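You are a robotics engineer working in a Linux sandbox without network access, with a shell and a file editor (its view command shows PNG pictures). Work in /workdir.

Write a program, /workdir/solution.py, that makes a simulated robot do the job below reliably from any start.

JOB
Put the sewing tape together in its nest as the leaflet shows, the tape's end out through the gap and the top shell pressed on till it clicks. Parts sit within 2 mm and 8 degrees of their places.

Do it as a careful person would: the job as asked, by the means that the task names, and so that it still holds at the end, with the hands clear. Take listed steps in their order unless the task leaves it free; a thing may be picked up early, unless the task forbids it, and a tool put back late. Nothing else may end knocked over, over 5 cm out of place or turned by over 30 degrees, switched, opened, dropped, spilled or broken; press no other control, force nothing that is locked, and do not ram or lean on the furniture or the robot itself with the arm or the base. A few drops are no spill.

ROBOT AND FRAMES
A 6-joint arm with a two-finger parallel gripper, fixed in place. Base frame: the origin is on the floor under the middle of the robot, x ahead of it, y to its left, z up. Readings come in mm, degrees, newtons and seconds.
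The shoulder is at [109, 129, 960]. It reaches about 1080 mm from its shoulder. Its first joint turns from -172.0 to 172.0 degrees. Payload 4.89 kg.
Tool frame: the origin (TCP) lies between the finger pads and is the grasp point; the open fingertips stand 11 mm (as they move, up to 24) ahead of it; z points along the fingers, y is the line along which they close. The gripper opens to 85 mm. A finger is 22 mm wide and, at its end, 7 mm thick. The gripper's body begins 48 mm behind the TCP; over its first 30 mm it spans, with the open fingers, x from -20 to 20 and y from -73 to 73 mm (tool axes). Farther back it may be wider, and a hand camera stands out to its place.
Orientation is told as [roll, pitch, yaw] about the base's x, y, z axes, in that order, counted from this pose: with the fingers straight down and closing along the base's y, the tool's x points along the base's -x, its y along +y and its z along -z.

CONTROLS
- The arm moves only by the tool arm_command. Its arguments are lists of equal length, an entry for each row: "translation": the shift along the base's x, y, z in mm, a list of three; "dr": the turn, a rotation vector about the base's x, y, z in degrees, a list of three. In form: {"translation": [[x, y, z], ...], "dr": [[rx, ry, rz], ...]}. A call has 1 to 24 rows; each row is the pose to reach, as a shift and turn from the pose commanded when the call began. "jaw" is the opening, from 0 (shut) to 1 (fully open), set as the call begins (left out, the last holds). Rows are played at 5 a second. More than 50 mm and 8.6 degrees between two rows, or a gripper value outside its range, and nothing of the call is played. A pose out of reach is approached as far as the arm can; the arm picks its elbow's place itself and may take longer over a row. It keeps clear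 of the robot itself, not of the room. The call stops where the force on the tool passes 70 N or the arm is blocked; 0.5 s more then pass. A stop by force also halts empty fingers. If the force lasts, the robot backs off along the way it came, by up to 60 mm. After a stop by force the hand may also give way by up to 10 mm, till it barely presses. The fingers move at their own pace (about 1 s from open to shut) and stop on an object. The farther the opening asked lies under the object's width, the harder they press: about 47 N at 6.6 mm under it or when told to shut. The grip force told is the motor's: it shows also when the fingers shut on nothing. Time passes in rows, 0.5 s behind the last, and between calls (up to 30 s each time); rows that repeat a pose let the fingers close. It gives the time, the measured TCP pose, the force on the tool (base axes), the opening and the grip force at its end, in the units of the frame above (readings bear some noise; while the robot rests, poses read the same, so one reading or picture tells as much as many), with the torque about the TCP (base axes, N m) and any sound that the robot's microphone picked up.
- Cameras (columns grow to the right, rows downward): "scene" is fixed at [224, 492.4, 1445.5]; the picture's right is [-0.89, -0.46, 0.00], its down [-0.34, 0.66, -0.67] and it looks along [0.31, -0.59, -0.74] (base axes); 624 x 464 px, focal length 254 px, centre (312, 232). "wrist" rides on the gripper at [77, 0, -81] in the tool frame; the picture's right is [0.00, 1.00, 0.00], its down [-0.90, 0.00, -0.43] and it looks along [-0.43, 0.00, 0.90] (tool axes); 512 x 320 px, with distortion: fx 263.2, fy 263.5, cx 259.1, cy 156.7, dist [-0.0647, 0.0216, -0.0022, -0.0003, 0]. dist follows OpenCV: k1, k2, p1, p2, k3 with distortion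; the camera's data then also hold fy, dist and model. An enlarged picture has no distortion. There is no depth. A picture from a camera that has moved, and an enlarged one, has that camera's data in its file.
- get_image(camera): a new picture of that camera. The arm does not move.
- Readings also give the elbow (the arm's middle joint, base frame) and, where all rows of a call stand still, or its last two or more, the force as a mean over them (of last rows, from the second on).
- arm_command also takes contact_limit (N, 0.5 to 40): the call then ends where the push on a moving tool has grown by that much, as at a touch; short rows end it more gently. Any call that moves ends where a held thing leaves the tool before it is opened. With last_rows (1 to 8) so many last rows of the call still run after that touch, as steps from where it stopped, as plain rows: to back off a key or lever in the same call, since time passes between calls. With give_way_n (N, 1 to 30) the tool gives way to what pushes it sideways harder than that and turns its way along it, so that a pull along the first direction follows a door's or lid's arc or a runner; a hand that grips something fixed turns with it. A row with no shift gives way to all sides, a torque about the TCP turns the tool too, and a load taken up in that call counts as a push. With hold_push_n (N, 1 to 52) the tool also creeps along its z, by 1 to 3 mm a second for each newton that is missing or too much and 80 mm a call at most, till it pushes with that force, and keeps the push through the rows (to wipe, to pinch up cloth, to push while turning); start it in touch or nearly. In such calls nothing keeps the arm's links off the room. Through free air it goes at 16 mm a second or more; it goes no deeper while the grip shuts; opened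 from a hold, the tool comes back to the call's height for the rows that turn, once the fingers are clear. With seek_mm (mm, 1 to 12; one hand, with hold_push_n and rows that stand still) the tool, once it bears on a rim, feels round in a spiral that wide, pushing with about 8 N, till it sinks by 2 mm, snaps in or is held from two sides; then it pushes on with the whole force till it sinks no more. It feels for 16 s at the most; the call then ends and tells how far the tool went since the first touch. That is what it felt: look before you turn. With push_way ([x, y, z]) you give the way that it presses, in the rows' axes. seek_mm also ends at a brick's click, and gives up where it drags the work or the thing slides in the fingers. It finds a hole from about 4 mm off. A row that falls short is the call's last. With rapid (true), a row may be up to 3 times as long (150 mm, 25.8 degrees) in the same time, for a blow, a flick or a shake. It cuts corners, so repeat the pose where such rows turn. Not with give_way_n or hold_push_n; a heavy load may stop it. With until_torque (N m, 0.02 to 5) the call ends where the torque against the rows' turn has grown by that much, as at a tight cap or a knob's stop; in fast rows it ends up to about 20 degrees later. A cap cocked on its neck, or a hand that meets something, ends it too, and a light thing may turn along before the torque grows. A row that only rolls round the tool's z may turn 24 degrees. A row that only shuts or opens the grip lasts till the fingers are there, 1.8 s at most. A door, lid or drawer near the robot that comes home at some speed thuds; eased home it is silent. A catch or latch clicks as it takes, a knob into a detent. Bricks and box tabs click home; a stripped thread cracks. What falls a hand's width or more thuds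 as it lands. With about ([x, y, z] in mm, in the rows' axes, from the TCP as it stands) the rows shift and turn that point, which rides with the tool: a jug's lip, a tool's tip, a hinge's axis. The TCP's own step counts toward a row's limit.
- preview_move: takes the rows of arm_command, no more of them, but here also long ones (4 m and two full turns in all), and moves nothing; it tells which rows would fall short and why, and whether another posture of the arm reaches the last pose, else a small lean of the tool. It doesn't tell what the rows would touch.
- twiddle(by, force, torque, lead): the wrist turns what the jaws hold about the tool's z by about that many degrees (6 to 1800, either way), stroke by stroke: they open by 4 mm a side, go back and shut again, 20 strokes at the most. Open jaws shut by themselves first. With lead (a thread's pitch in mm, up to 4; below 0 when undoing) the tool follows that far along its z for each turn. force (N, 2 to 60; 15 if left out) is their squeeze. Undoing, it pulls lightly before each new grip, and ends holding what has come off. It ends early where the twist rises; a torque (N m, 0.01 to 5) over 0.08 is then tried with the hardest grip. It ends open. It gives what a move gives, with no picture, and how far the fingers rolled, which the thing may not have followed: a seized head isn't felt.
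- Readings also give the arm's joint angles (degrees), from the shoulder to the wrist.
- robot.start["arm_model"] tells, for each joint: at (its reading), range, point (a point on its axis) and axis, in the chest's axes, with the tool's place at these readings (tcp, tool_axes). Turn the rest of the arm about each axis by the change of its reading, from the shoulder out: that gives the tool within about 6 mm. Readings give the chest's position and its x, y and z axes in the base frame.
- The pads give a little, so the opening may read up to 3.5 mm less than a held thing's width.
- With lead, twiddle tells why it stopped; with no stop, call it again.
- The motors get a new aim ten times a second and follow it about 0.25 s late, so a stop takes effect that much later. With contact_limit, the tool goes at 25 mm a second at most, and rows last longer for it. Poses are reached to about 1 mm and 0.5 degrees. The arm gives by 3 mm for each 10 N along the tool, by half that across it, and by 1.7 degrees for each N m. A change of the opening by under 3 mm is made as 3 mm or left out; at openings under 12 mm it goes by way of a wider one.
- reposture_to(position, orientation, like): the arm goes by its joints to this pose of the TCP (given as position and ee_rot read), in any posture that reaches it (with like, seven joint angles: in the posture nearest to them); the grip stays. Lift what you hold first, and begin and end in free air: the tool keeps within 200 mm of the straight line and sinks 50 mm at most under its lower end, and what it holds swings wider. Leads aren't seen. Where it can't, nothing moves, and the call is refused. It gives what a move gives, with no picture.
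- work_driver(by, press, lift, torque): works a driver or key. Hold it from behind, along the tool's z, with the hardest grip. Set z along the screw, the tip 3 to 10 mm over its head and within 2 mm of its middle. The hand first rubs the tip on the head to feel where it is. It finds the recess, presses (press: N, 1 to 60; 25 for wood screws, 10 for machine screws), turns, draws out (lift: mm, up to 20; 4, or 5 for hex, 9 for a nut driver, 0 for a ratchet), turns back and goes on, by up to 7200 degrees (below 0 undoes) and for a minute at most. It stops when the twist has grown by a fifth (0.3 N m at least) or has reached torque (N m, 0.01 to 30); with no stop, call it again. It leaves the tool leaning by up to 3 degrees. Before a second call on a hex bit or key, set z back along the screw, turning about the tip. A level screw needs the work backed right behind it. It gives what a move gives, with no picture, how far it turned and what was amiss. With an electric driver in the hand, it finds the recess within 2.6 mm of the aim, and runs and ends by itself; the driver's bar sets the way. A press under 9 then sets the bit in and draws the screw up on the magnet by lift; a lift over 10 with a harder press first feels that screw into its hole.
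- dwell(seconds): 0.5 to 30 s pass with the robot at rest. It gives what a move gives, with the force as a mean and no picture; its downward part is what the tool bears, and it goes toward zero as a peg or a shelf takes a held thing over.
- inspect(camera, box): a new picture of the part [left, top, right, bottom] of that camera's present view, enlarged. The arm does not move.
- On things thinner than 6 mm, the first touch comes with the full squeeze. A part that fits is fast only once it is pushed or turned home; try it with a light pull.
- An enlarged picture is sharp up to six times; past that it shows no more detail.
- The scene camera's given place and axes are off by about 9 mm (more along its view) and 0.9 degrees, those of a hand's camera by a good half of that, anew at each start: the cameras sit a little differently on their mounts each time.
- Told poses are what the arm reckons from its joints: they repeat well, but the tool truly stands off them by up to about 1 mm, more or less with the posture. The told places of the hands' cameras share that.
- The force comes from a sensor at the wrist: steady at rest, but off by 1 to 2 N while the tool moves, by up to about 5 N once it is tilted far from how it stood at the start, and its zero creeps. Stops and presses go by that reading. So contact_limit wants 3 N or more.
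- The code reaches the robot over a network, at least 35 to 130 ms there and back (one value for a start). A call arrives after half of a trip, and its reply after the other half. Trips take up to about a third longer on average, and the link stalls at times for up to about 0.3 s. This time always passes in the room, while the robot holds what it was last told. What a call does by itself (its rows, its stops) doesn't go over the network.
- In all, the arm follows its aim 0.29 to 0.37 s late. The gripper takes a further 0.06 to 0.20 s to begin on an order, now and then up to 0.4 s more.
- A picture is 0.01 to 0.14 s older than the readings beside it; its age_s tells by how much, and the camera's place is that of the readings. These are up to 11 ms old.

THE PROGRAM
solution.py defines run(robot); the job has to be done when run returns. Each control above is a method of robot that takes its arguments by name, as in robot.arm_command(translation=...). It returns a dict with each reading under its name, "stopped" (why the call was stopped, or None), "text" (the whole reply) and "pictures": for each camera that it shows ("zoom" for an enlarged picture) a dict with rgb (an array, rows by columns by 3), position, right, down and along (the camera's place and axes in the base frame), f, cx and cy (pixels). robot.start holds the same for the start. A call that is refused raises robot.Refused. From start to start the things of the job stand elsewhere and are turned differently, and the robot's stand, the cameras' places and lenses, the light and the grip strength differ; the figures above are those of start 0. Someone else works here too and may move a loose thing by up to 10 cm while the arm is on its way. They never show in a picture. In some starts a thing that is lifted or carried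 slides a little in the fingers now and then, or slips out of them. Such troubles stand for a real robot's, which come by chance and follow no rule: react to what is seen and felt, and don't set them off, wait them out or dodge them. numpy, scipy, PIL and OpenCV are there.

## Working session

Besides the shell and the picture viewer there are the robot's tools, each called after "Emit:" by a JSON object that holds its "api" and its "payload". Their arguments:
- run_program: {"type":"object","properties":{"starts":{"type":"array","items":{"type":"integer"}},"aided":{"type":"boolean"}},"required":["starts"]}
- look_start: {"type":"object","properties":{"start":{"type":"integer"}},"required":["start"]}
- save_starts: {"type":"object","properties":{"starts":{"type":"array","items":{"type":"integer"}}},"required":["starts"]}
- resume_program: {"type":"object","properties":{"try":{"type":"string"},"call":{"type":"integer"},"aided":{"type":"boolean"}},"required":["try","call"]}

Start 0 reads:
time: 0.0
position: [531.3, -34.9, 973.1]
ee_rot: [0.0, 0.0, 0.0]
ft_force: [0.0, 0.0, 0.0]
ft_torque: [0.0, 0.0, 0.0]
finger_gap: 85.2
finger_force: 0.1
joint angles: [-20.7, -0.1, 0.0, 115.7, 115.7, 90.0, -20.7]
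elbow: [62.0, 6.9, 1385.1]
chest position: [-0.1, -0.2, 959.8]
chest axes: [[1.0, 0.0, 0.0], [0.0, 1.0, 0.0], [0.0, 0.0, 1.0]]
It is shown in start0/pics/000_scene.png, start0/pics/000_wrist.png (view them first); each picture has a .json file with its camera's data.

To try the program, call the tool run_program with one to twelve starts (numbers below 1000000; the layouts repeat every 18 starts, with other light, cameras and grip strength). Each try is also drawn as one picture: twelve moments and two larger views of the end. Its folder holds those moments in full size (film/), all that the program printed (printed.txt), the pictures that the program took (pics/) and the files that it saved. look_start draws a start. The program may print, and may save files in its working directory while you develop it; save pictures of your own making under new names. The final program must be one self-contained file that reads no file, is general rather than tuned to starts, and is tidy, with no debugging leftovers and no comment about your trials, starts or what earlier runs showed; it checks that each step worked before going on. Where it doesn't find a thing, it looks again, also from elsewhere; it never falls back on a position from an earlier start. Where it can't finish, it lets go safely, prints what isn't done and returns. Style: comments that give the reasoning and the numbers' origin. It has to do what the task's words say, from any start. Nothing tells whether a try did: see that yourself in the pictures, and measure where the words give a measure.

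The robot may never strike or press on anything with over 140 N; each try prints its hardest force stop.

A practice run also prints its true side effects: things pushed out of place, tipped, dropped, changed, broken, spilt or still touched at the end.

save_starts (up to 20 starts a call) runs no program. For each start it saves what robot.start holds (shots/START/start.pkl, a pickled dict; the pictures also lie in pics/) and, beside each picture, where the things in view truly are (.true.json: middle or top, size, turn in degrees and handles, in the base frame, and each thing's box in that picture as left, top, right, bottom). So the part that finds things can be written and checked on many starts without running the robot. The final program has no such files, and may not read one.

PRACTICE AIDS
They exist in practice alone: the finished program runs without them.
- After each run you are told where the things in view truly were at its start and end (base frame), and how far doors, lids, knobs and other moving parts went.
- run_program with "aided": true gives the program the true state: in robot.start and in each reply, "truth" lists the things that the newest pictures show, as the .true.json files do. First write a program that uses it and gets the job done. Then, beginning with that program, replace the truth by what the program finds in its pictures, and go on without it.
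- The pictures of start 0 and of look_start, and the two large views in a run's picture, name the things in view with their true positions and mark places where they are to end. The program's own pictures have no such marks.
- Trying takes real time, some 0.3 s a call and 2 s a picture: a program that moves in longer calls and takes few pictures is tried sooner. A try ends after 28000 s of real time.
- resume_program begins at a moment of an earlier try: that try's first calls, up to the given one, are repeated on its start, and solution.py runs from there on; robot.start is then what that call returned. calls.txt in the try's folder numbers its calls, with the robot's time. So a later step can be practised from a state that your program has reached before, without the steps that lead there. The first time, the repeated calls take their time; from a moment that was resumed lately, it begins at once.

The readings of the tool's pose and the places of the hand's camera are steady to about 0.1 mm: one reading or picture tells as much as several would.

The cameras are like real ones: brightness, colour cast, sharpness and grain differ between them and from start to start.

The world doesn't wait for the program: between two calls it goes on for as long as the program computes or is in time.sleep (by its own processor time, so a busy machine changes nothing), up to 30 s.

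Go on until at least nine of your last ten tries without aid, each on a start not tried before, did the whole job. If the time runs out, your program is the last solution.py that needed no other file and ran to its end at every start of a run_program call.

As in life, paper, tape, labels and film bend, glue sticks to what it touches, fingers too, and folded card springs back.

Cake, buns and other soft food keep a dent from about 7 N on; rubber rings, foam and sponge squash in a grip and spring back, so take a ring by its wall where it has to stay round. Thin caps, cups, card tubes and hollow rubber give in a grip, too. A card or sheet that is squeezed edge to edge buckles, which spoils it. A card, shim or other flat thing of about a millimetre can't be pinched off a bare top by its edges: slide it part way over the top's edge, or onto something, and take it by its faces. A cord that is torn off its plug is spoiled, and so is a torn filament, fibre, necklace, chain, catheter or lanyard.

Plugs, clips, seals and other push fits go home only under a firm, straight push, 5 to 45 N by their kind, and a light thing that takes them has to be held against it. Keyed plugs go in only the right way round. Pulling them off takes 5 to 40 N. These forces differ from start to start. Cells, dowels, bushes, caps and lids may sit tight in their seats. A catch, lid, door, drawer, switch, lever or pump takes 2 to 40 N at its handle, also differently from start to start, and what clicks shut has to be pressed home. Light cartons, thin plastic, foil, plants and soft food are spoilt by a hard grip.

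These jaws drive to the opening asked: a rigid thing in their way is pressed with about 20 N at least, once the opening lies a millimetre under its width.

```bash
cd /workdir; ls -laR . | head -50; cat start0/pics/*.json; nproc; python3 -c "import cv2, scipy, numpy; print(cv2.__version__, scipy.__version__, numpy.__version__)"
```

```text
.:
total 16
drwxr-xr-x  4 agent agent 4096 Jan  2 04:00 .
drwxr-xr-x 22 root  root  4096 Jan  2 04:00 ..
drwxr-xr-x  2 agent agent 4096 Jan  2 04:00 pics
drwxr-xr-x  3 agent agent 4096 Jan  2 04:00 start0

./pics:
total 8
drwxr-xr-x 2 agent agent 4096 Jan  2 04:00 .
drwxr-xr-x 4 agent agent 4096 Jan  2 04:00 ..

./start0:
total 12
drwxr-xr-x 3 agent agent 4096 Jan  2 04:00 .
drwxr-xr-x 4 agent agent 4096 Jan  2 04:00 ..
drwxr-xr-x 2 agent agent 4096 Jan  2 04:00 pics

./start0/pics:
total 688
drwxr-xr-x 2 agent agent   4096 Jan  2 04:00 .
drwxr-xr-x 3 agent agent   4096 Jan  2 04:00 ..
-rw-r--r-- 1 agent agent    197 Jan  1  1970 000_scene.json
-rw-r--r-- 1 agent agent 482804 Jan  1  1970 000_scene.png
-rw-r--r-- 1 agent agent    273 Jan  1  1970 000_wrist.json
-rw-r--r-- 1 agent agent 201416 Jan  1  1970 000_wrist.png
{"position": [224.0, 492.4, 1445.5], "right": [-0.8883, -0.4593, 0.0], "down": [-0.3411, 0.6596, -0.6698], "along": [0.3076, -0.5949, -0.7426], "f": 253.8, "cx": 312.0, "cy": 232.0, "age_s": 0.022}{"position": [454.0, -35.6, 1055.1], "right": [0.001, 1.0, -0.001], "down": [0.9022, -0.0005, 0.4314], "along": [0.4314, -0.0013, -0.9022], "f": 263.2, "cx": 259.1, "cy": 156.7, "fy": 263.5, "dist": [-0.0647, 0.0216, -0.0022, -0.0003, 0], "model": "radial", "age_s": 0.021}2
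4.12.0 1.16.1 2.3.5
```

View /workdir/start0/pics/000_scene.png

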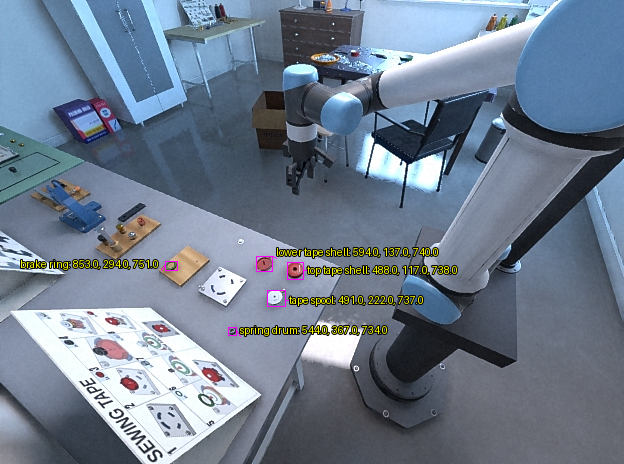

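View /workdir/start0/pics/000_wrist.png

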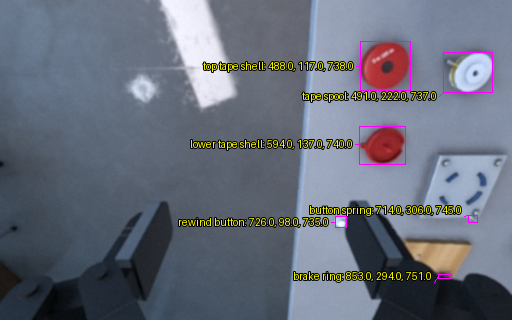

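Emit:
{"api": "save_starts", "payload": {"starts": [0,1,2,3,4,5,6,7,8,9,10,11,12,13,14,15,16,17]}}

```text
shots/0: start.pkl, pics/000_scene.true.json, pics/000_wrist.true.json
shots/1: start.pkl, pics/000_scene.true.json, pics/000_wrist.true.json
shots/2: start.pkl, pics/000_scene.true.json, pics/000_wrist.true.json
shots/3: start.pkl, pics/000_scene.true.json, pics/000_wrist.true.json
shots/4: start.pkl, pics/000_scene.true.json, pics/000_wrist.true.json
shots/5: start.pkl, pics/000_scene.true.json, pics/000_wrist.true.json
shots/6: start.pkl, pics/000_scene.true.json, pics/000_wrist.true.json
shots/7: start.pkl, pics/000_scene.true.json, pics/000_wrist.true.json
shots/8: start.pkl, pics/000_scene.true.json, pics/000_wrist.true.json
shots/9: start.pkl, pics/000_scene.true.json, pics/000_wrist.true.json
shots/10: start.pkl, pics/000_scene.true.json, pics/000_wrist.true.json
shots/11: start.pkl, pics/000_scene.true.json, pics/000_wrist.true.json
shots/12: start.pkl, pics/000_scene.true.json, pics/000_wrist.true.json
shots/13: start.pkl, pics/000_scene.true.json, pics/000_wrist.true.json
shots/14: start.pkl, pics/000_scene.true.json, pics/000_wrist.true.json
shots/15: start.pkl, pics/000_scene.true.json, pics/000_wrist.true.json
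shots/16: start.pkl, pics/000_scene.true.json, pics/000_wrist.true.json
shots/17: start.pkl, pics/000_scene.true.json, pics/000_wrist.true.json
```

```bash
cd /workdir; ls -R shots/0; cat shots/0/pics/*.true.json; python3 -c "
import pickle
d=pickle.load(open('shots/0/start.pkl','rb'))
for k,v in d.items():
    if k!='pictures': print(k, ':', v)
    else:
        for c,p in v.items(): print(c,{a:(b if a!='rgb' else b.shape) for a,b in p.items()})
"
```

```text
shots/0:
pics
start.pkl

shots/0/pics:
000_scene.json
000_scene.png
000_scene.true.json
000_wrist.json
000_wrist.png
000_wrist.true.json
{"time_s": 0.0, "things": [{"name": "lower tape shell", "centre": [594.0, 137.0, 740.0], "size": [54.0, 62.0, 21.0], "yaw": 180.0, "tilt": 0, "foot_top_z": [730.0, 751.0], "box": [256, 256, 272, 271]}, {"name": "spring drum", "centre": [544.0, 367.0, 734.0], "size": [19.0, 20.0, 8.0], "yaw": 76.0, "tilt": 0, "foot_top_z": [730.0, 738.0], "box": [228, 327, 236, 335]}, {"name": "tape spool", "centre": [491.0, 222.0, 737.0], "size": [45.0, 61.0, 14.0], "yaw": -20.0, "tilt": 0, "foot_top_z": [730.0, 744.0], "box": [267, 290, 285, 306]}, {"name": "brake ring", "centre": [853.0, 294.0, 751.0], "size": [35.0, 36.0, 4.0], "yaw": -5.0, "tilt": 0, "foot_top_z": [749.0, 753.0], "box": [165, 261, 177, 270]}, {"name": "button spring", "centre": [714.0, 306.0, 745.0], "size": [8.0, 9.0, 7.0], "yaw": -110.0, "tilt": 0, "foot_top_z": [742.0, 749.0]}, {"name": "rewind button", "centre": [726.0, 98.0, 735.0], "size": [19.0, 20.0, 9.0], "yaw": 55.0, "tilt": 0, "foot_top_z": [730.0, 739.0]}, {"name": "top tape shell", "centre": [488.0, 117.0, 738.0], "size": [54.0, 54.0, 16.0], "yaw": 122.0, "tilt": 0, "foot_top_z": [730.0, 746.0], "box": [287, 262, 303, 279]}]}{"time_s": 0.0, "things": [{"name": "lower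 tape shell", "centre": [594.0, 137.0, 740.0], "size": [54.0, 62.0, 21.0], "yaw": 180.0, "tilt": 0, "foot_top_z": [730.0, 751.0], "box": [359, 126, 405, 164]}, {"name": "spring drum", "centre": [544.0, 367.0, 734.0], "size": [19.0, 20.0, 8.0], "yaw": 76.0, "tilt": 0, "foot_top_z": [730.0, 738.0]}, {"name": "tape spool", "centre": [491.0, 222.0, 737.0], "size": [45.0, 61.0, 14.0], "yaw": -20.0, "tilt": 0, "foot_top_z": [730.0, 744.0], "box": [443, 52, 492, 92]}, {"name": "brake ring", "centre": [853.0, 294.0, 751.0], "size": [35.0, 36.0, 4.0], "yaw": -5.0, "tilt": 0, "foot_top_z": [749.0, 753.0], "box": [438, 274, 451, 278]}, {"name": "button spring", "centre": [714.0, 306.0, 745.0], "size": [8.0, 9.0, 7.0], "yaw": -110.0, "tilt": 0, "foot_top_z": [742.0, 749.0], "box": [468, 215, 477, 222]}, {"name": "rewind button", "centre": [726.0, 98.0, 735.0], "size": [19.0, 20.0, 9.0], "yaw": 55.0, "tilt": 0, "foot_top_z": [730.0, 739.0], "box": [335, 216, 346, 227]}, {"name": "top tape shell", "centre": [488.0, 117.0, 738.0], "size": [54.0, 54.0, 16.0], "yaw": 122.0, "tilt": 0, "foot_top_z": [730.0, 746.0], "box": [360, 41, 410, 90]}]}stopped : None
text : time: 0.0
position: [531.3, -34.9, 973.1]
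ee_rot: [0.0, 0.0, 0.0]
ft_force: [0.0, 0.0, 0.0]
ft_torque: [0.0, 0.0, 0.0]
finger_gap: 85.2
finger_force: 0.1
joint angles: [-20.7, -0.1, 0.0, 115.7, 115.7, 90.0, -20.7]
elbow: [62.0, 6.9, 1385.1]
chest position: [-0.1, -0.2, 959.8]
chest axes: [[1.0, 0.0, 0.0], [0.0, 1.0, 0.0], [0.0, 0.0, 1.0]]
time : 0.0
position : [531.3, -34.9, 973.1]
ee_rot : [0.0, 0.0, 0.0]
ft_force : [0.0, 0.0, 0.0]
ft_torque : [0.0, 0.0, 0.0]
finger_gap : 85.2
finger_force : 0.1
joint angles : [-20.7, -0.1, 0.0, 115.7, 115.7, 90.0, -20.7]
elbow : [62.0, 6.9, 1385.1]
chest position : [-0.1, -0.2, 959.8]
chest axes : [[1.0, 0.0, 0.0], [0.0, 1.0, 0.0], [0.0, 0.0, 1.0]]
scene {'position': array([ 224. ,  492.4, 1445.5]), 'right': array([-0.8883, -0.4593,  0.    ]), 'down': array([-0.3411,  0.6596, -0.6698]), 'along': array([ 0.3076, -0.5949, -0.7426]), 'f': 253.8, 'cx': 312.0, 'cy': 232.0, 'age_s': 0.022, 'rgb': (464, 624, 3)}
wrist {'position': array([ 454. ,  -35.6, 1055.1]), 'right': array([ 0.001,  1.   , -0.001]), 'down': array([ 9.022e-01, -5.000e-04,  4.314e-01]), 'along': array([ 0.4314, -0.0013, -0.9022]), 'f': 263.2, 'cx': 259.1, 'cy': 156.7, 'fy': 263.5, 'dist': array([-0.0647,  0.0216, -0.0022, -0.0003,  0.    ]), 'model': 'radial', 'age_s': 0.021, 'rgb': (320, 512, 3)}
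arm_model : {'at': [-20.7, -0.06, 0.0, 115.72, 115.69, 90.0, -20.7], 'range': [[-170.0, 170.0], [-95.0, 112.0], [0.0, 0.0], [2.0, 164.0], [-66.0, 273.0], [-170.0, 170.0], [-175.0, 175.0]], 'point': [[60.0, 0.0, 0.0], [108.8, 129.1, 0.0], [108.8, 129.1, 0.0], [62.0, 6.7, 425.0], [392.6, -118.2, 255.3], [437.5, 0.6, 255.3], [531.1, -34.8, 155.3]], 'axis': [[0.0, 0.0, 1.0], [0.3536, 0.9354, 0.0], [0.0, 0.0, 0.0], [0.3536, 0.9354, 0.0], [-0.3536, -0.9354, 0.0], [-0.9354, 0.3536, -0.0007], [0.0006, -0.0003, -1.0]], 'slides': [False, False, False, False, False, False, False], 'tcp': [531.2, -34.8, 13.3], 'tool_axes': [[-1.0, 0.0001, -0.0006], [0.0001, 1.0, -0.0003], [0.0006, -0.0003, -1.0]]}
```

```bash
cd /workdir; python3 -c "
import json,pickle
for s in range(18):
    d=pickle.load(open(f'shots/{s}/start.pkl','rb'))
    print(s, d['position'], d['ee_rot'], d['chest position'], d['pictures']['scene']['position'], d['pictures']['scene']['f'])
    seen={}
    for c in ('scene','wrist'):
        for t in json.load(open(f'shots/{s}/pics/000_{c}.true.json'))['things']:
            seen[t['name']]=t
    for n,t in seen.items(): print('    ',n,t['centre'],t['size'],t['yaw'],t['tilt'],t['foot_top_z'], {k:v for k,v in t.items() if k not in ('name','centre','size','yaw','tilt','foot_top_z','box')})
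"
python3 -c "
from PIL import Image
W=Image.new('RGB',(624*3,464*3))
for k in range(2):
  for i in range(9):
    W.paste(Image.open(f'/workdir/shots/{k*9+i}/pics/000_scene.png'),((i%3)*624,(i//3)*464))
  W.save(f'/workdir/pics/scenes{k}.png')
"
```

```text
0 [531.3, -34.9, 973.1] [0.0, 0.0, 0.0] [-0.1, -0.2, 959.8] [ 224.   492.4 1445.5] 253.8
     lower tape shell [594.0, 137.0, 740.0] [54.0, 62.0, 21.0] 180.0 0 [730.0, 751.0] {}
     spring drum [544.0, 367.0, 734.0] [19.0, 20.0, 8.0] 76.0 0 [730.0, 738.0] {}
     tape spool [491.0, 222.0, 737.0] [45.0, 61.0, 14.0] -20.0 0 [730.0, 744.0] {}
     brake ring [853.0, 294.0, 751.0] [35.0, 36.0, 4.0] -5.0 0 [749.0, 753.0] {}
     button spring [714.0, 306.0, 745.0] [8.0, 9.0, 7.0] -110.0 0 [742.0, 749.0] {}
     rewind button [726.0, 98.0, 735.0] [19.0, 20.0, 9.0] 55.0 0 [730.0, 739.0] {}
     top tape shell [488.0, 117.0, 738.0] [54.0, 54.0, 16.0] 122.0 0 [730.0, 746.0] {}
1 [582.4, 103.6, 1006.2] [0.0, 0.0, -0.1] [-0.0, 0.2, 959.9] [  62.3 -497.7 1287.1] 240.9
     lower tape shell [660.0, 48.0, 740.0] [54.0, 62.0, 21.0] -105.0 0 [730.0, 751.0] {}
     spring drum [610.0, 148.0, 734.0] [19.0, 20.0, 8.0] 63.0 0 [730.0, 738.0] {}
     tape spool [525.0, 178.0, 737.0] [45.0, 61.0, 14.0] -96.0 0 [730.0, 744.0] {}
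     brake ring [897.0, 128.0, 751.0] [35.0, 36.0, 4.0] 34.0 0 [749.0, 753.0] {}
     button spring [642.0, 230.0, 733.0] [8.0, 9.0, 7.0] -96.0 0 [730.0, 737.0] {}
     rewind button [515.0, 108.0, 735.0] [19.0, 20.0, 9.0] 54.0 0 [730.0, 739.0] {}
     top tape shell [611.0, 285.0, 738.0] [54.0, 54.0, 16.0] -80.0 0 [730.0, 746.0] {}
     small parts board [892.0, 90.0, 741.0] [110.0, 120.0, 22.0] 34.0 0 [730.0, 752.0] {}
     sewing tape leaflet [767.0, 439.0, 863.0] [420.0, 193.0, 265.0] 1.0 0 [730.0, 995.0] {}
2 [473.5, -174.9, 993.2] [0.0, 0.0, 0.0] [-0.0, 0.0, 960.1] [ 227.8  491.3 1284.9] 248.1
     lower tape shell [758.0, 9.0, 740.0] [54.0, 62.0, 21.0] 180.0 0 [730.0, 751.0] {}
     spring drum [767.0, 257.0, 734.0] [19.0, 20.0, 8.0] 31.0 0 [730.0, 738.0] {}
     tape spool [598.0, 229.0, 737.0] [45.0, 61.0, 14.0] -109.0 0 [730.0, 744.0] {}
     brake ring [906.0, 253.0, 751.0] [35.0, 36.0, 4.0] 11.0 0 [749.0, 753.0] {}
     top tape shell [590.0, 86.0, 738.0] [54.0, 54.0, 16.0] 176.0 0 [730.0, 746.0] {}
3 [529.3, -72.7, 1016.5] [0.0, 0.0, 0.0] [-0.0, 0.2, 960.0] [ 228.7  494.1 1282.5] 234.5
     lower tape shell [469.0, 361.0, 740.0] [54.0, 62.0, 21.0] -141.0 0 [730.0, 751.0] {}
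     spring drum [650.0, 370.0, 734.0] [19.0, 20.0, 8.0] 165.0 0 [730.0, 738.0] {}
     tape spool [507.0, 188.0, 737.0] [45.0, 61.0, 14.0] 16.0 0 [730.0, 744.0] {}
     brake ring [836.0, 273.0, 751.0] [35.0, 36.0, 4.0] -14.0 0 [749.0, 753.0] {}
     rewind button [675.0, 345.0, 735.0] [19.0, 20.0, 9.0] 53.0 180 [730.0, 739.0] {}
     top tape shell [649.0, 148.0, 738.0] [54.0, 54.0, 16.0] 135.0 0 [730.0, 746.0] {}
4 [432.5, -64.9, 1060.6] [0.0, 0.0, 0.0] [0.0, -0.1, 960.1] [  57.4  497.2 1439.9] 253.7
     lower tape shell [862.0, 87.0, 740.0] [54.0, 62.0, 21.0] 132.0 0 [730.0, 751.0] {}
     spring drum [635.0, 157.0, 734.0] [19.0, 20.0, 8.0] 165.0 0 [730.0, 738.0] {}
     tape spool [622.0, 271.0, 737.0] [45.0, 61.0, 14.0] 116.0 0 [730.0, 744.0] {}
     rewind button [735.0, 49.0, 735.0] [19.0, 20.0, 9.0] 177.0 0 [730.0, 739.0] {}
     top tape shell [726.0, 315.0, 738.0] [54.0, 54.0, 16.0] -68.0 0 [730.0, 746.0] {}
5 [509.8, 200.2, 984.8] [0.0, 0.0, 0.0] [0.0, -0.0, 960.1] [ 226.4  495.  1285.1] 307.0
     lower tape shell [574.0, 227.0, 740.0] [54.0, 62.0, 21.0] 167.0 0 [730.0, 751.0] {}
     spring drum [465.0, 251.0, 734.0] [19.0, 20.0, 8.0] -37.0 0 [730.0, 738.0] {}
     tape spool [694.0, 166.0, 737.0] [45.0, 61.0, 14.0] 67.0 0 [730.0, 744.0] {}
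     brake ring [882.0, 323.0, 751.0] [35.0, 36.0, 4.0] 0.0 0 [749.0, 753.0] {}
     rewind button [771.0, 222.0, 735.0] [19.0, 20.0, 9.0] -108.0 0 [730.0, 739.0] {}
     top tape shell [477.0, 414.0, 738.0] [54.0, 54.0, 16.0] -143.0 0 [730.0, 746.0] {}
     small parts board [857.0, 294.0, 741.0] [110.0, 120.0, 22.0] 0.0 0 [730.0, 752.0] {}
     sewing tape leaflet [658.0, 584.0, 863.0] [420.0, 193.0, 265.0] 3.0 0 [730.0, 995.0] {}
6 [608.4, 122.8, 1071.3] [0.0, 0.0, -0.1] [0.0, -0.1, 960.0] [ 227.4  492.8 1282.3] 292.7
     lower tape shell [573.0, 120.0, 740.0] [54.0, 62.0, 21.0] 97.0 0 [730.0, 751.0] {}
     spring drum [593.0, 321.0, 734.0] [19.0, 20.0, 8.0] 99.0 0 [730.0, 738.0] {}
     tape spool [574.0, 256.0, 737.0] [45.0, 61.0, 14.0] 116.0 0 [730.0, 744.0] {}
     brake ring [974.0, 332.0, 751.0] [35.0, 36.0, 4.0] -12.0 0 [749.0, 753.0] {}
     rewind button [869.0, 171.0, 735.0] [19.0, 20.0, 9.0] 26.0 0 [730.0, 739.0] {}
     top tape shell [762.0, 182.0, 738.0] [54.0, 54.0, 16.0] -102.0 0 [730.0, 746.0] {}
7 [579.8, 1.2, 975.9] [0.1, 0.0, 0.0] [-0.0, -0.0, 960.1] [ 400.7 -640.9 1281.1] 283.8
     lower tape shell [757.0, 64.0, 740.0] [54.0, 62.0, 21.0] 128.0 0 [730.0, 751.0] {}
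     tape spool [660.0, 116.0, 737.0] [45.0, 61.0, 14.0] -41.0 0 [730.0, 744.0] {}
     brake ring [992.0, 186.0, 751.0] [35.0, 36.0, 4.0] 27.0 0 [749.0, 753.0] {}
     button spring [796.0, 312.0, 733.0] [8.0, 9.0, 7.0] -55.0 0 [730.0, 737.0] {}
     rewind button [843.0, 111.0, 747.0] [19.0, 20.0, 9.0] -83.0 5 [741.0, 753.0] {}
     top tape shell [851.0, 78.0, 738.0] [54.0, 54.0, 16.0] -46.0 0 [730.0, 746.0] {}
8 [459.7, -69.4, 978.9] [0.0, 0.0, 0.0] [0.2, -0.1, 959.9] [ 230.   496.5 1282.7] 243.0
     lower tape shell [773.0, 77.0, 740.0] [54.0, 62.0, 21.0] -114.0 0 [730.0, 751.0] {}
     spring drum [770.0, 307.0, 734.0] [19.0, 20.0, 8.0] 178.0 0 [730.0, 738.0] {}
     tape spool [581.0, 176.0, 737.0] [45.0, 61.0, 14.0] -68.0 0 [730.0, 744.0] {}
     rewind button [851.0, 122.0, 735.0] [19.0, 20.0, 9.0] 138.0 0 [730.0, 739.0] {}
     top tape shell [710.0, 267.0, 738.0] [54.0, 54.0, 16.0] -6.0 0 [730.0, 746.0] {}
9 [440.3, 31.6, 979.3] [0.0, 0.0, 0.0] [0.0, 0.1, 960.0] [  60.6  497.4 1284.2] 309.6
     lower tape shell [806.0, 97.0, 740.0] [54.0, 62.0, 21.0] -140.0 0 [730.0, 751.0] {}
     spring drum [847.0, 173.0, 734.0] [19.0, 20.0, 8.0] -158.0 0 [730.0, 738.0] {}
     tape spool [759.0, 325.0, 737.0] [45.0, 61.0, 14.0] 175.0 0 [730.0, 744.0] {}
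     brake ring [967.0, 306.0, 751.0] [35.0, 36.0, 4.0] 18.0 0 [749.0, 753.0] {}
     button spring [517.0, 224.0, 733.0] [8.0, 9.0, 7.0] -71.0 0 [730.0, 737.0] {}
     rewind button [700.0, 345.0, 748.0] [19.0, 20.0, 9.0] 62.0 5 [742.0, 754.0] {}
     top tape shell [678.0, 335.0, 738.0] [54.0, 54.0, 16.0] 24.0 0 [730.0, 746.0] {}
10 [490.0, -86.2, 1060.8] [0.0, 0.0, 0.0] [-0.1, -0.0, 960.0] [  61.9 -647.4 1444. ] 275.4
     lower tape shell [618.0, 8.0, 740.0] [54.0, 62.0, 21.0] 141.0 0 [730.0, 751.0] {}
     spring drum [708.0, 11.0, 734.0] [19.0, 20.0, 8.0] -84.0 0 [730.0, 738.0] {}
     tape spool [692.0, 105.0, 737.0] [45.0, 61.0, 14.0] -24.0 0 [730.0, 744.0] {}
     brake ring [996.0, 189.0, 751.0] [35.0, 36.0, 4.0] 10.0 0 [749.0, 753.0] {}
     rewind button [969.0, 47.0, 735.0] [19.0, 20.0, 9.0] -162.0 0 [730.0, 739.0] {}
     top tape shell [714.0, 211.0, 738.0] [54.0, 54.0, 16.0] -176.0 0 [730.0, 746.0] {}
11 [575.5, -199.5, 986.5] [0.0, 0.0, 0.1] [0.1, -0.0, 960.0] [  61.1 -644.  1287.9] 276.4
     lower tape shell [488.0, 75.0, 740.0] [54.0, 62.0, 21.0] -164.0 0 [730.0, 751.0] {}
     spring drum [962.0, 272.0, 734.0] [19.0, 20.0, 8.0] 64.0 0 [730.0, 738.0] {}
     tape spool [633.0, 132.0, 737.0] [45.0, 61.0, 14.0] 28.0 0 [730.0, 744.0] {}
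     rewind button [842.0, 190.0, 735.0] [19.0, 20.0, 9.0] 70.0 0 [730.0, 739.0] {}
     top tape shell [650.0, -4.0, 738.0] [54.0, 54.0, 16.0] -62.0 0 [730.0, 746.0] {}
12 [427.7, 380.8, 1018.1] [0.0, 0.0, 0.0] [-0.1, -0.1, 960.2] [ 224.6 -640.2 1283.2] 313.7
     lower tape shell [940.0, 103.0, 740.0] [54.0, 62.0, 21.0] 0.0 0 [730.0, 751.0] {}
     spring drum [647.0, 93.0, 734.0] [19.0, 20.0, 8.0] 87.0 0 [730.0, 738.0] {}
     tape spool [616.0, 230.0, 737.0] [45.0, 61.0, 14.0] -90.0 0 [730.0, 744.0] {}
     top tape shell [716.0, 76.0, 738.0] [54.0, 54.0, 16.0] -159.0 0 [730.0, 746.0] {}Traceback (most recent call last):
  File "<string>", line 10, in <module>
    for n,t in seen.items(): print('    ',n,t['centre'],t['size'],t['yaw'],t['tilt'],t['foot_top_z'], {k:v for k,v in t.items() if k not in ('name','centre','size','yaw','tilt','foot_top_z','box')})
                                                        ~^^^^^^^^
KeyError: 'size'
```

View /workdir/pics/scenes0.png

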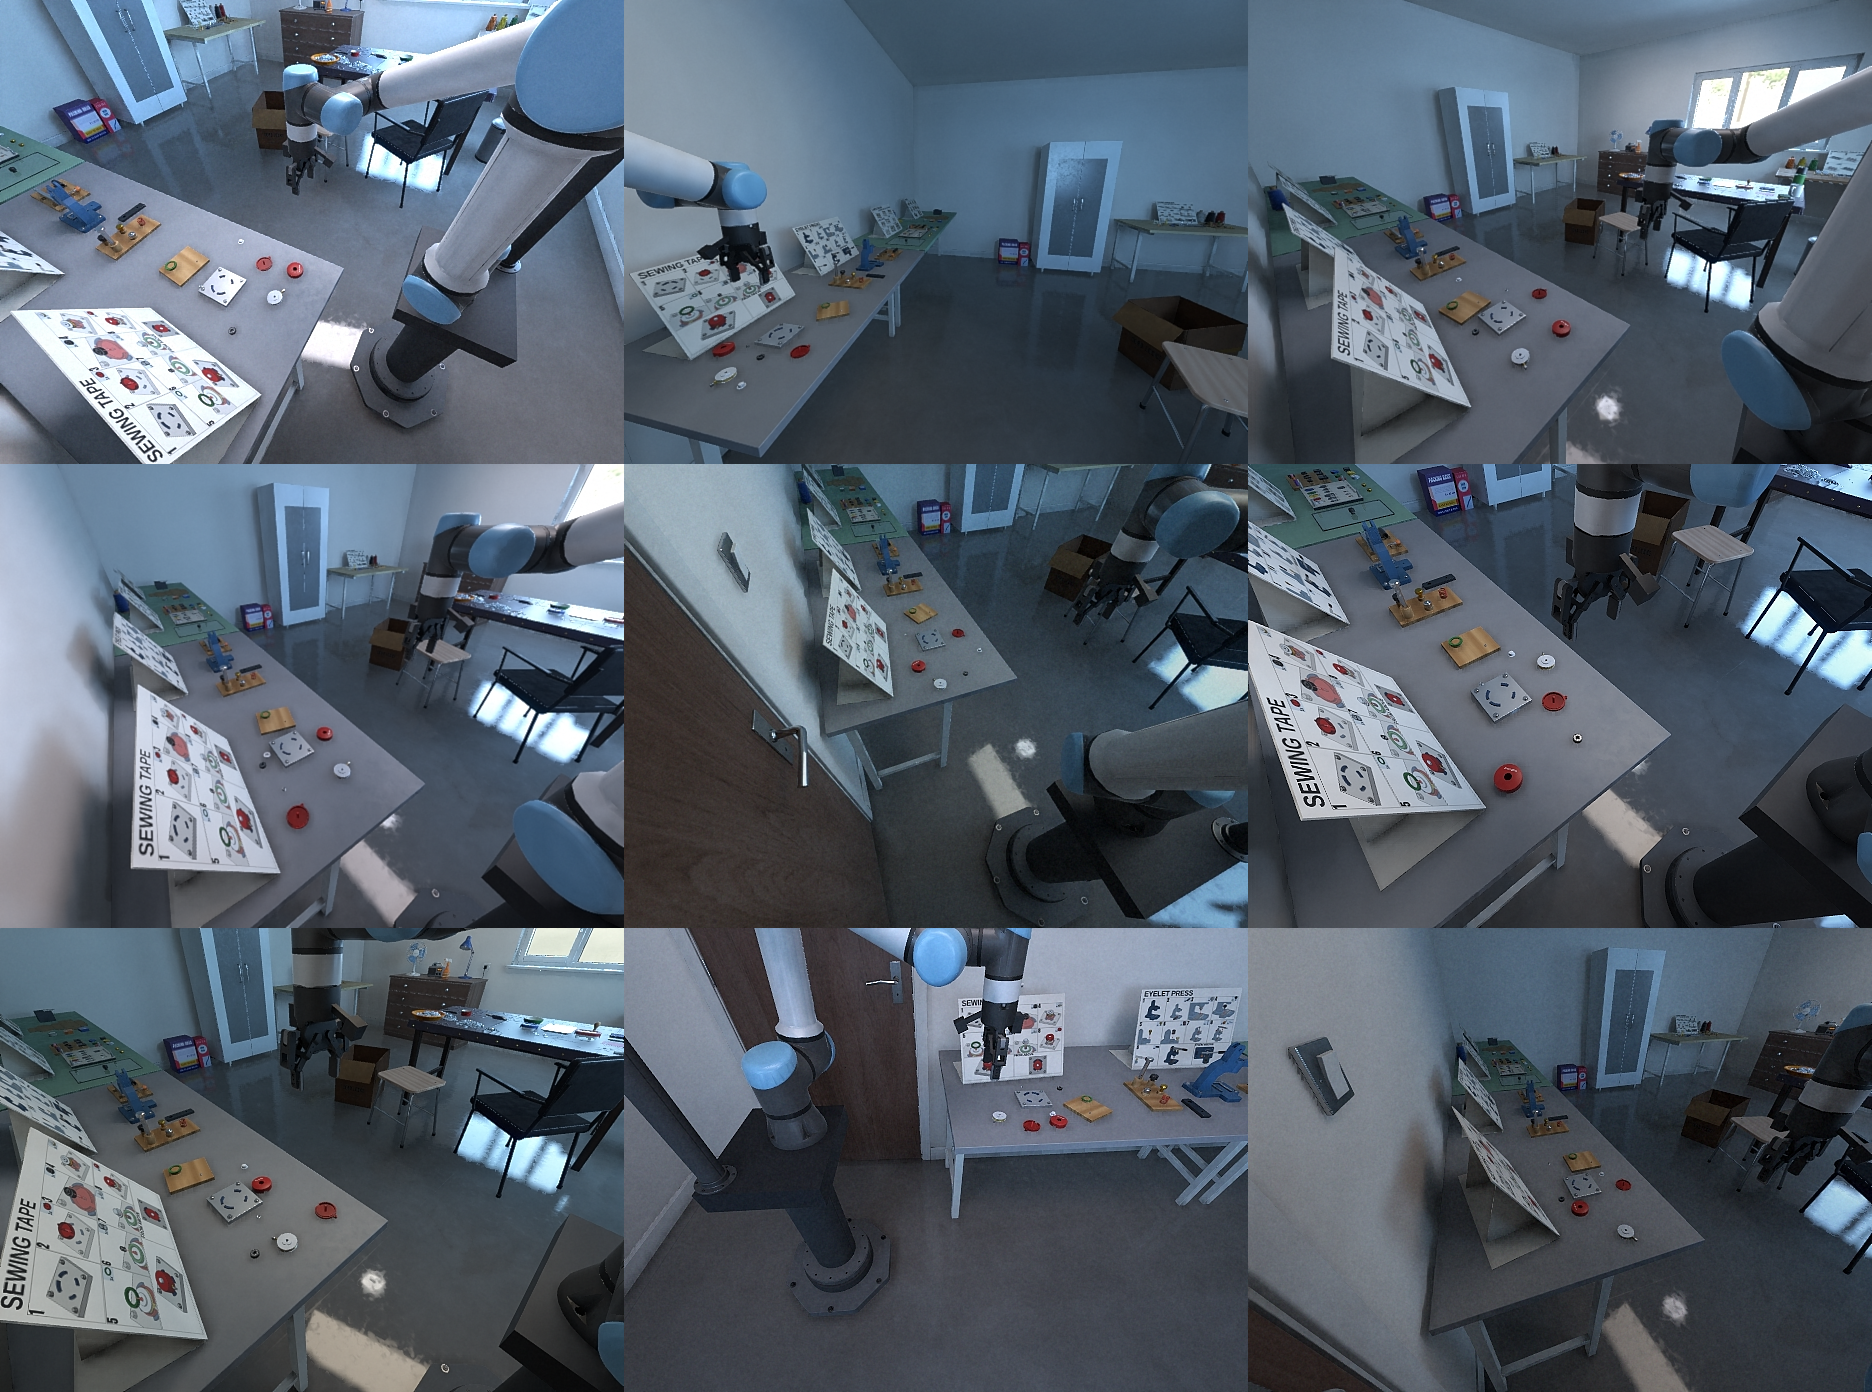

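View /workdir/pics/scenes1.png

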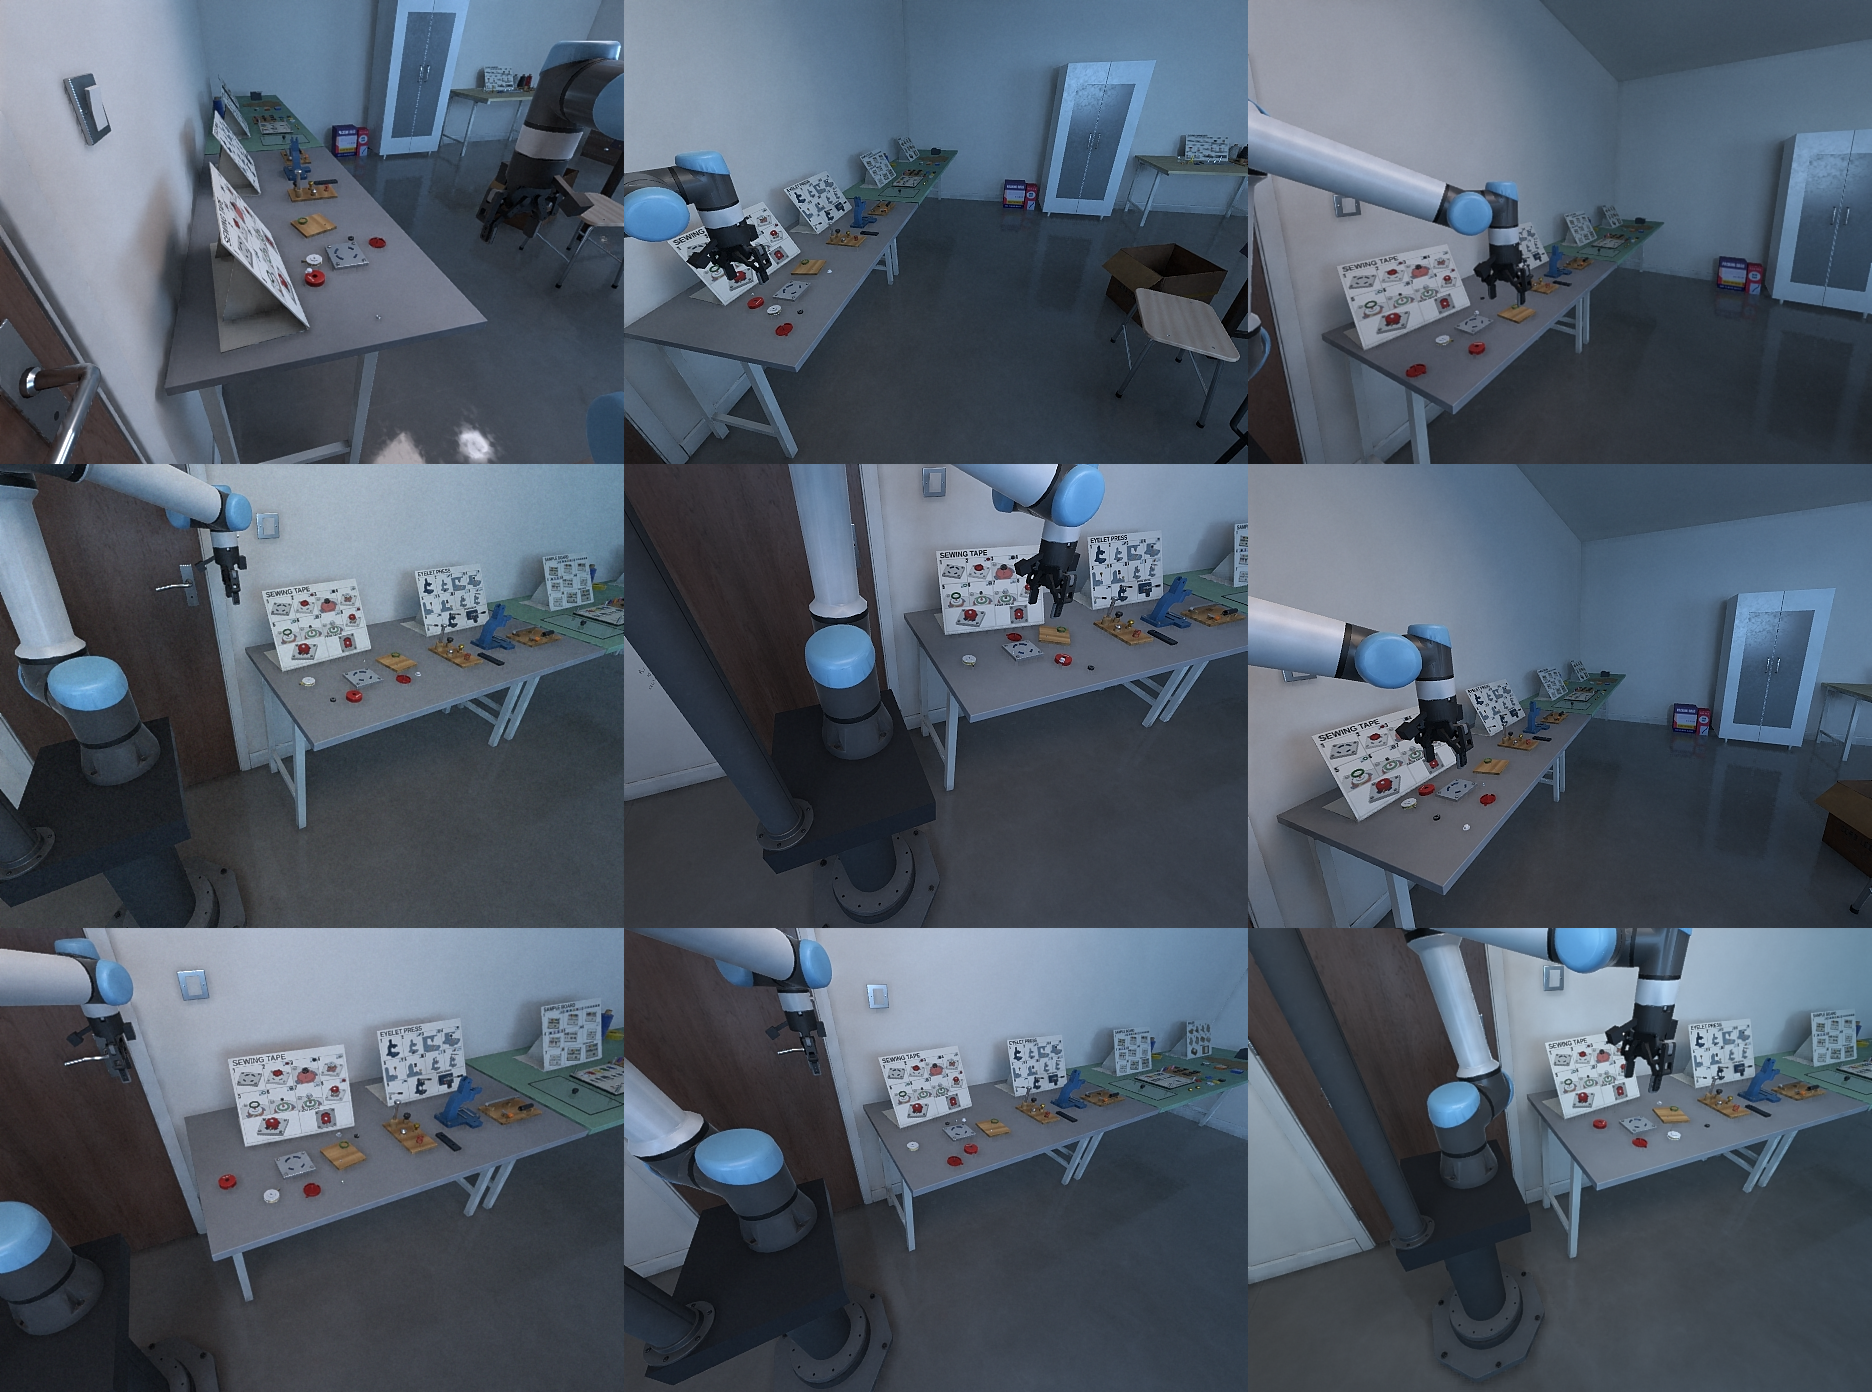

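```bash
cd /workdir; python3 -c "
import json,pickle
for s in range(12,18):
    d=pickle.load(open(f'shots/{s}/start.pkl','rb'))
    print(s, d['position'], d['ee_rot'], d['chest position'], d['pictures']['scene']['position'], d['pictures']['scene']['f'])
    seen={}
    for c in ('scene','wrist'):
        for t in json.load(open(f'shots/{s}/pics/000_{c}.true.json'))['things']:
            seen[t['name']]=t
    for n,t in seen.items(): print('    ',[v for k,v in t.items() if k!='box'])
"
cat > solution.py <<'EOF'
import numpy as np
from scipy.spatial.transform import Rotation as Rot
R0=np.diag([-1.,1,-1])
class Arm:
    def __init__(s,robot):
        s.r=robot; s.p=np.array(robot.start['position'],float)
        s.R=Rot.from_euler('xyz',robot.start['ee_rot'],degrees=True)
    def go(s,p,R=None,**kw):
        p=np.array(p,float); R=s.R if R is None else R
        rv=(R*s.R.inv()).as_rotvec(degrees=True); d=p-s.p
        n=int(max(1,np.ceil(np.linalg.norm(d)/40),np.ceil(np.linalg.norm(rv)/8)))
        k=0
        while k<n:
            m=min(23,n-k)
            f=[(i+1)/n for i in range(m)]+[m/n]
            o=s.r.arm_command(translation=[(d*x).tolist() for x in f],dr=[(rv*x).tolist() for x in f],**kw)
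            k+=m
        s.p=p;s.R=R
        return o
def run(robot):
    a=Arm(robot)
    print(robot.start.keys()); print(robot.start.get('truth'))
    o=a.go([600,200,950]); print(o['text']); print(o.keys(), o['pictures'].keys()); print(o.get('truth'))
    o=robot.get_image(camera='wrist'); print(o['text']); print(o.get('truth'))
    o=a.go([680,300,930],Rot.from_euler('z',90,degrees=True)*Rot.from_euler('y',-30,degrees=True)); print(o['text'])
    o=robot.get_image(camera='wrist'); print(o.get('truth'))
    for box in ([0,0,256,160],[256,0,512,160],[0,100,256,260],[256,100,512,260],[128,40,384,200]):
        o=robot.inspect(camera='wrist',box=box); print(o['text'], {k:(v if k!='rgb' else v.shape) for k,v in o['pictures']['zoom'].items()})
EOF
```

```text
12 [427.7, 380.8, 1018.1] [0.0, 0.0, 0.0] [-0.1, -0.1, 960.2] [ 224.6 -640.2 1283.2] 313.7
     ['lower tape shell', [940.0, 103.0, 740.0], [54.0, 62.0, 21.0], 0.0, 0, [730.0, 751.0]]
     ['spring drum', [647.0, 93.0, 734.0], [19.0, 20.0, 8.0], 87.0, 0, [730.0, 738.0]]
     ['tape spool', [616.0, 230.0, 737.0], [45.0, 61.0, 14.0], -90.0, 0, [730.0, 744.0]]
     ['top tape shell', [716.0, 76.0, 738.0], [54.0, 54.0, 16.0], -159.0, 0, [730.0, 746.0]]
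     ['door lever', [289.0, 672.0, 1021.0], [[258.0, 594.0, 1022.0]], 'turns', [0.0, -1.0, 0.0], [328.0, 652.0, 1020.0], -0.0, [0.0, 40.0]]
     ['light switch rocker', [650.0, 633.0, 1193.0], [[650.0, 634.0, 1173.0]], 'turns', [1.0, 0.0, 0.0], [650.0, 635.0, 1193.0], 7.0, [-7.0, 7.0]]
     ['sewing tape leaflet', [772.0, 456.0, 863.0], [420.0, 193.0, 265.0], 3.0, 0, [730.0, 995.0]]
13 [553.3, 86.9, 984.5] [0.0, 0.0, -0.1] [-0.2, 0.1, 960.0] [  53.4 -490.7 1286.9] 298.7
     ['lower tape shell', [687.0, 371.0, 740.0], [54.0, 62.0, 21.0], 32.0, 0, [730.0, 751.0]]
     ['spring drum', [813.0, 102.0, 734.0], [19.0, 20.0, 8.0], 86.0, 0, [730.0, 738.0]]
     ['tape spool', [458.0, 270.0, 737.0], [45.0, 61.0, 14.0], -2.0, 0, [730.0, 744.0]]
     ['button spring', [613.0, 255.0, 745.0], [8.0, 9.0, 7.0], 147.0, 0, [742.0, 749.0]]
     ['rewind button', [740.0, 158.0, 747.0], [19.0, 20.0, 9.0], -96.0, 4, [742.0, 753.0]]
     ['top tape shell', [755.0, 170.0, 738.0], [54.0, 54.0, 16.0], -56.0, 0, [730.0, 746.0]]
     ['small parts board', [835.0, 326.0, 741.0], [110.0, 120.0, 22.0], -36.0, 0, [730.0, 752.0]]
14 [465.0, -54.2, 1014.3] [0.0, -0.1, 0.1] [-0.2, -0.1, 960.1] [  61.6 -495.6 1287.2] 255.2
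     ['lower tape shell', [701.0, 27.0, 740.0], [54.0, 62.0, 21.0], 111.0, 0, [730.0, 751.0]]
     ['spring drum', [569.0, 122.0, 734.0], [19.0, 20.0, 8.0], -97.0, 0, [730.0, 738.0]]
     ['tape spool', [587.0, 259.0, 737.0], [45.0, 61.0, 14.0], -9.0, 0, [730.0, 744.0]]
     ['brake ring', [919.0, 185.0, 751.0], [35.0, 36.0, 4.0], 11.0, 0, [749.0, 753.0]]
     ['rewind button', [568.0, 6.0, 735.0], [19.0, 20.0, 9.0], 97.0, 0, [730.0, 739.0]]
     ['top tape shell', [669.0, 274.0, 738.0], [54.0, 54.0, 16.0], 23.0, 0, [730.0, 746.0]]
15 [255.8, 465.0, 1054.4] [0.0, -0.1, 0.0] [-0.2, -0.1, 960.1] [ 403.6 -490.8 1441.9] 322.4
     ['lower tape shell', [666.0, 141.0, 740.0], [54.0, 62.0, 21.0], 127.0, 0, [730.0, 751.0]]
     ['tape spool', [555.0, 168.0, 737.0], [45.0, 61.0, 14.0], 122.0, 0, [730.0, 744.0]]
     ['brake ring', [850.0, 287.0, 751.0], [35.0, 36.0, 4.0], 9.0, 0, [749.0, 753.0]]
     ['top tape shell', [439.0, 274.0, 738.0], [54.0, 54.0, 16.0], 3.0, 0, [730.0, 746.0]]
     ['door lever', [139.0, 772.0, 1021.0], [[108.0, 694.0, 1022.0]], 'turns', [0.0, -1.0, 0.0], [178.0, 752.0, 1020.0], -0.0, [0.0, 40.0]]
     ['light switch rocker', [500.0, 733.0, 1193.0], [[500.0, 734.0, 1173.0]], 'turns', [1.0, 0.0, 0.0], [500.0, 735.0, 1193.0], 7.0, [-7.0, 7.0]]
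16 [227.1, 371.3, 1039.1] [0.0, -0.1, 0.1] [0.1, 0.0, 960.1] [ 224.5 -490.9 1282.2] 238.6
     ['lower tape shell', [595.0, 102.0, 740.0], [54.0, 62.0, 21.0], -142.0, 0, [730.0, 751.0]]
     ['spring drum', [703.0, 361.0, 734.0], [19.0, 20.0, 8.0], -151.0, 0, [730.0, 738.0]]
     ['tape spool', [493.0, 263.0, 737.0], [45.0, 61.0, 14.0], 160.0, 0, [730.0, 744.0]]
     ['rewind button', [791.0, 360.0, 735.0], [19.0, 20.0, 9.0], 169.0, 0, [730.0, 739.0]]
     ['top tape shell', [686.0, 140.0, 738.0], [54.0, 54.0, 16.0], -8.0, 0, [730.0, 746.0]]
     ['door lever', [189.0, 772.0, 1021.0], [[158.0, 694.0, 1022.0]], 'turns', [0.0, -1.0, 0.0], [228.0, 752.0, 1020.0], -0.0, [0.0, 40.0]]
17 [451.1, -167.7, 1059.0] [0.0, 0.0, 0.0] [-0.1, 0.1, 960.0] [  54.3 -639.8 1281.9] 283.9
     ['lower tape shell', [646.0, 11.0, 740.0], [54.0, 62.0, 21.0], -172.0, 0, [730.0, 751.0]]
     ['spring drum', [964.0, 15.0, 734.0], [19.0, 20.0, 8.0], 130.0, 0, [730.0, 738.0]]
     ['tape spool', [792.0, 10.0, 737.0], [45.0, 61.0, 14.0], 156.0, 0, [730.0, 744.0]]
     ['top tape shell', [576.0, 180.0, 738.0], [54.0, 54.0, 16.0], -138.0, 0, [730.0, 746.0]]
```

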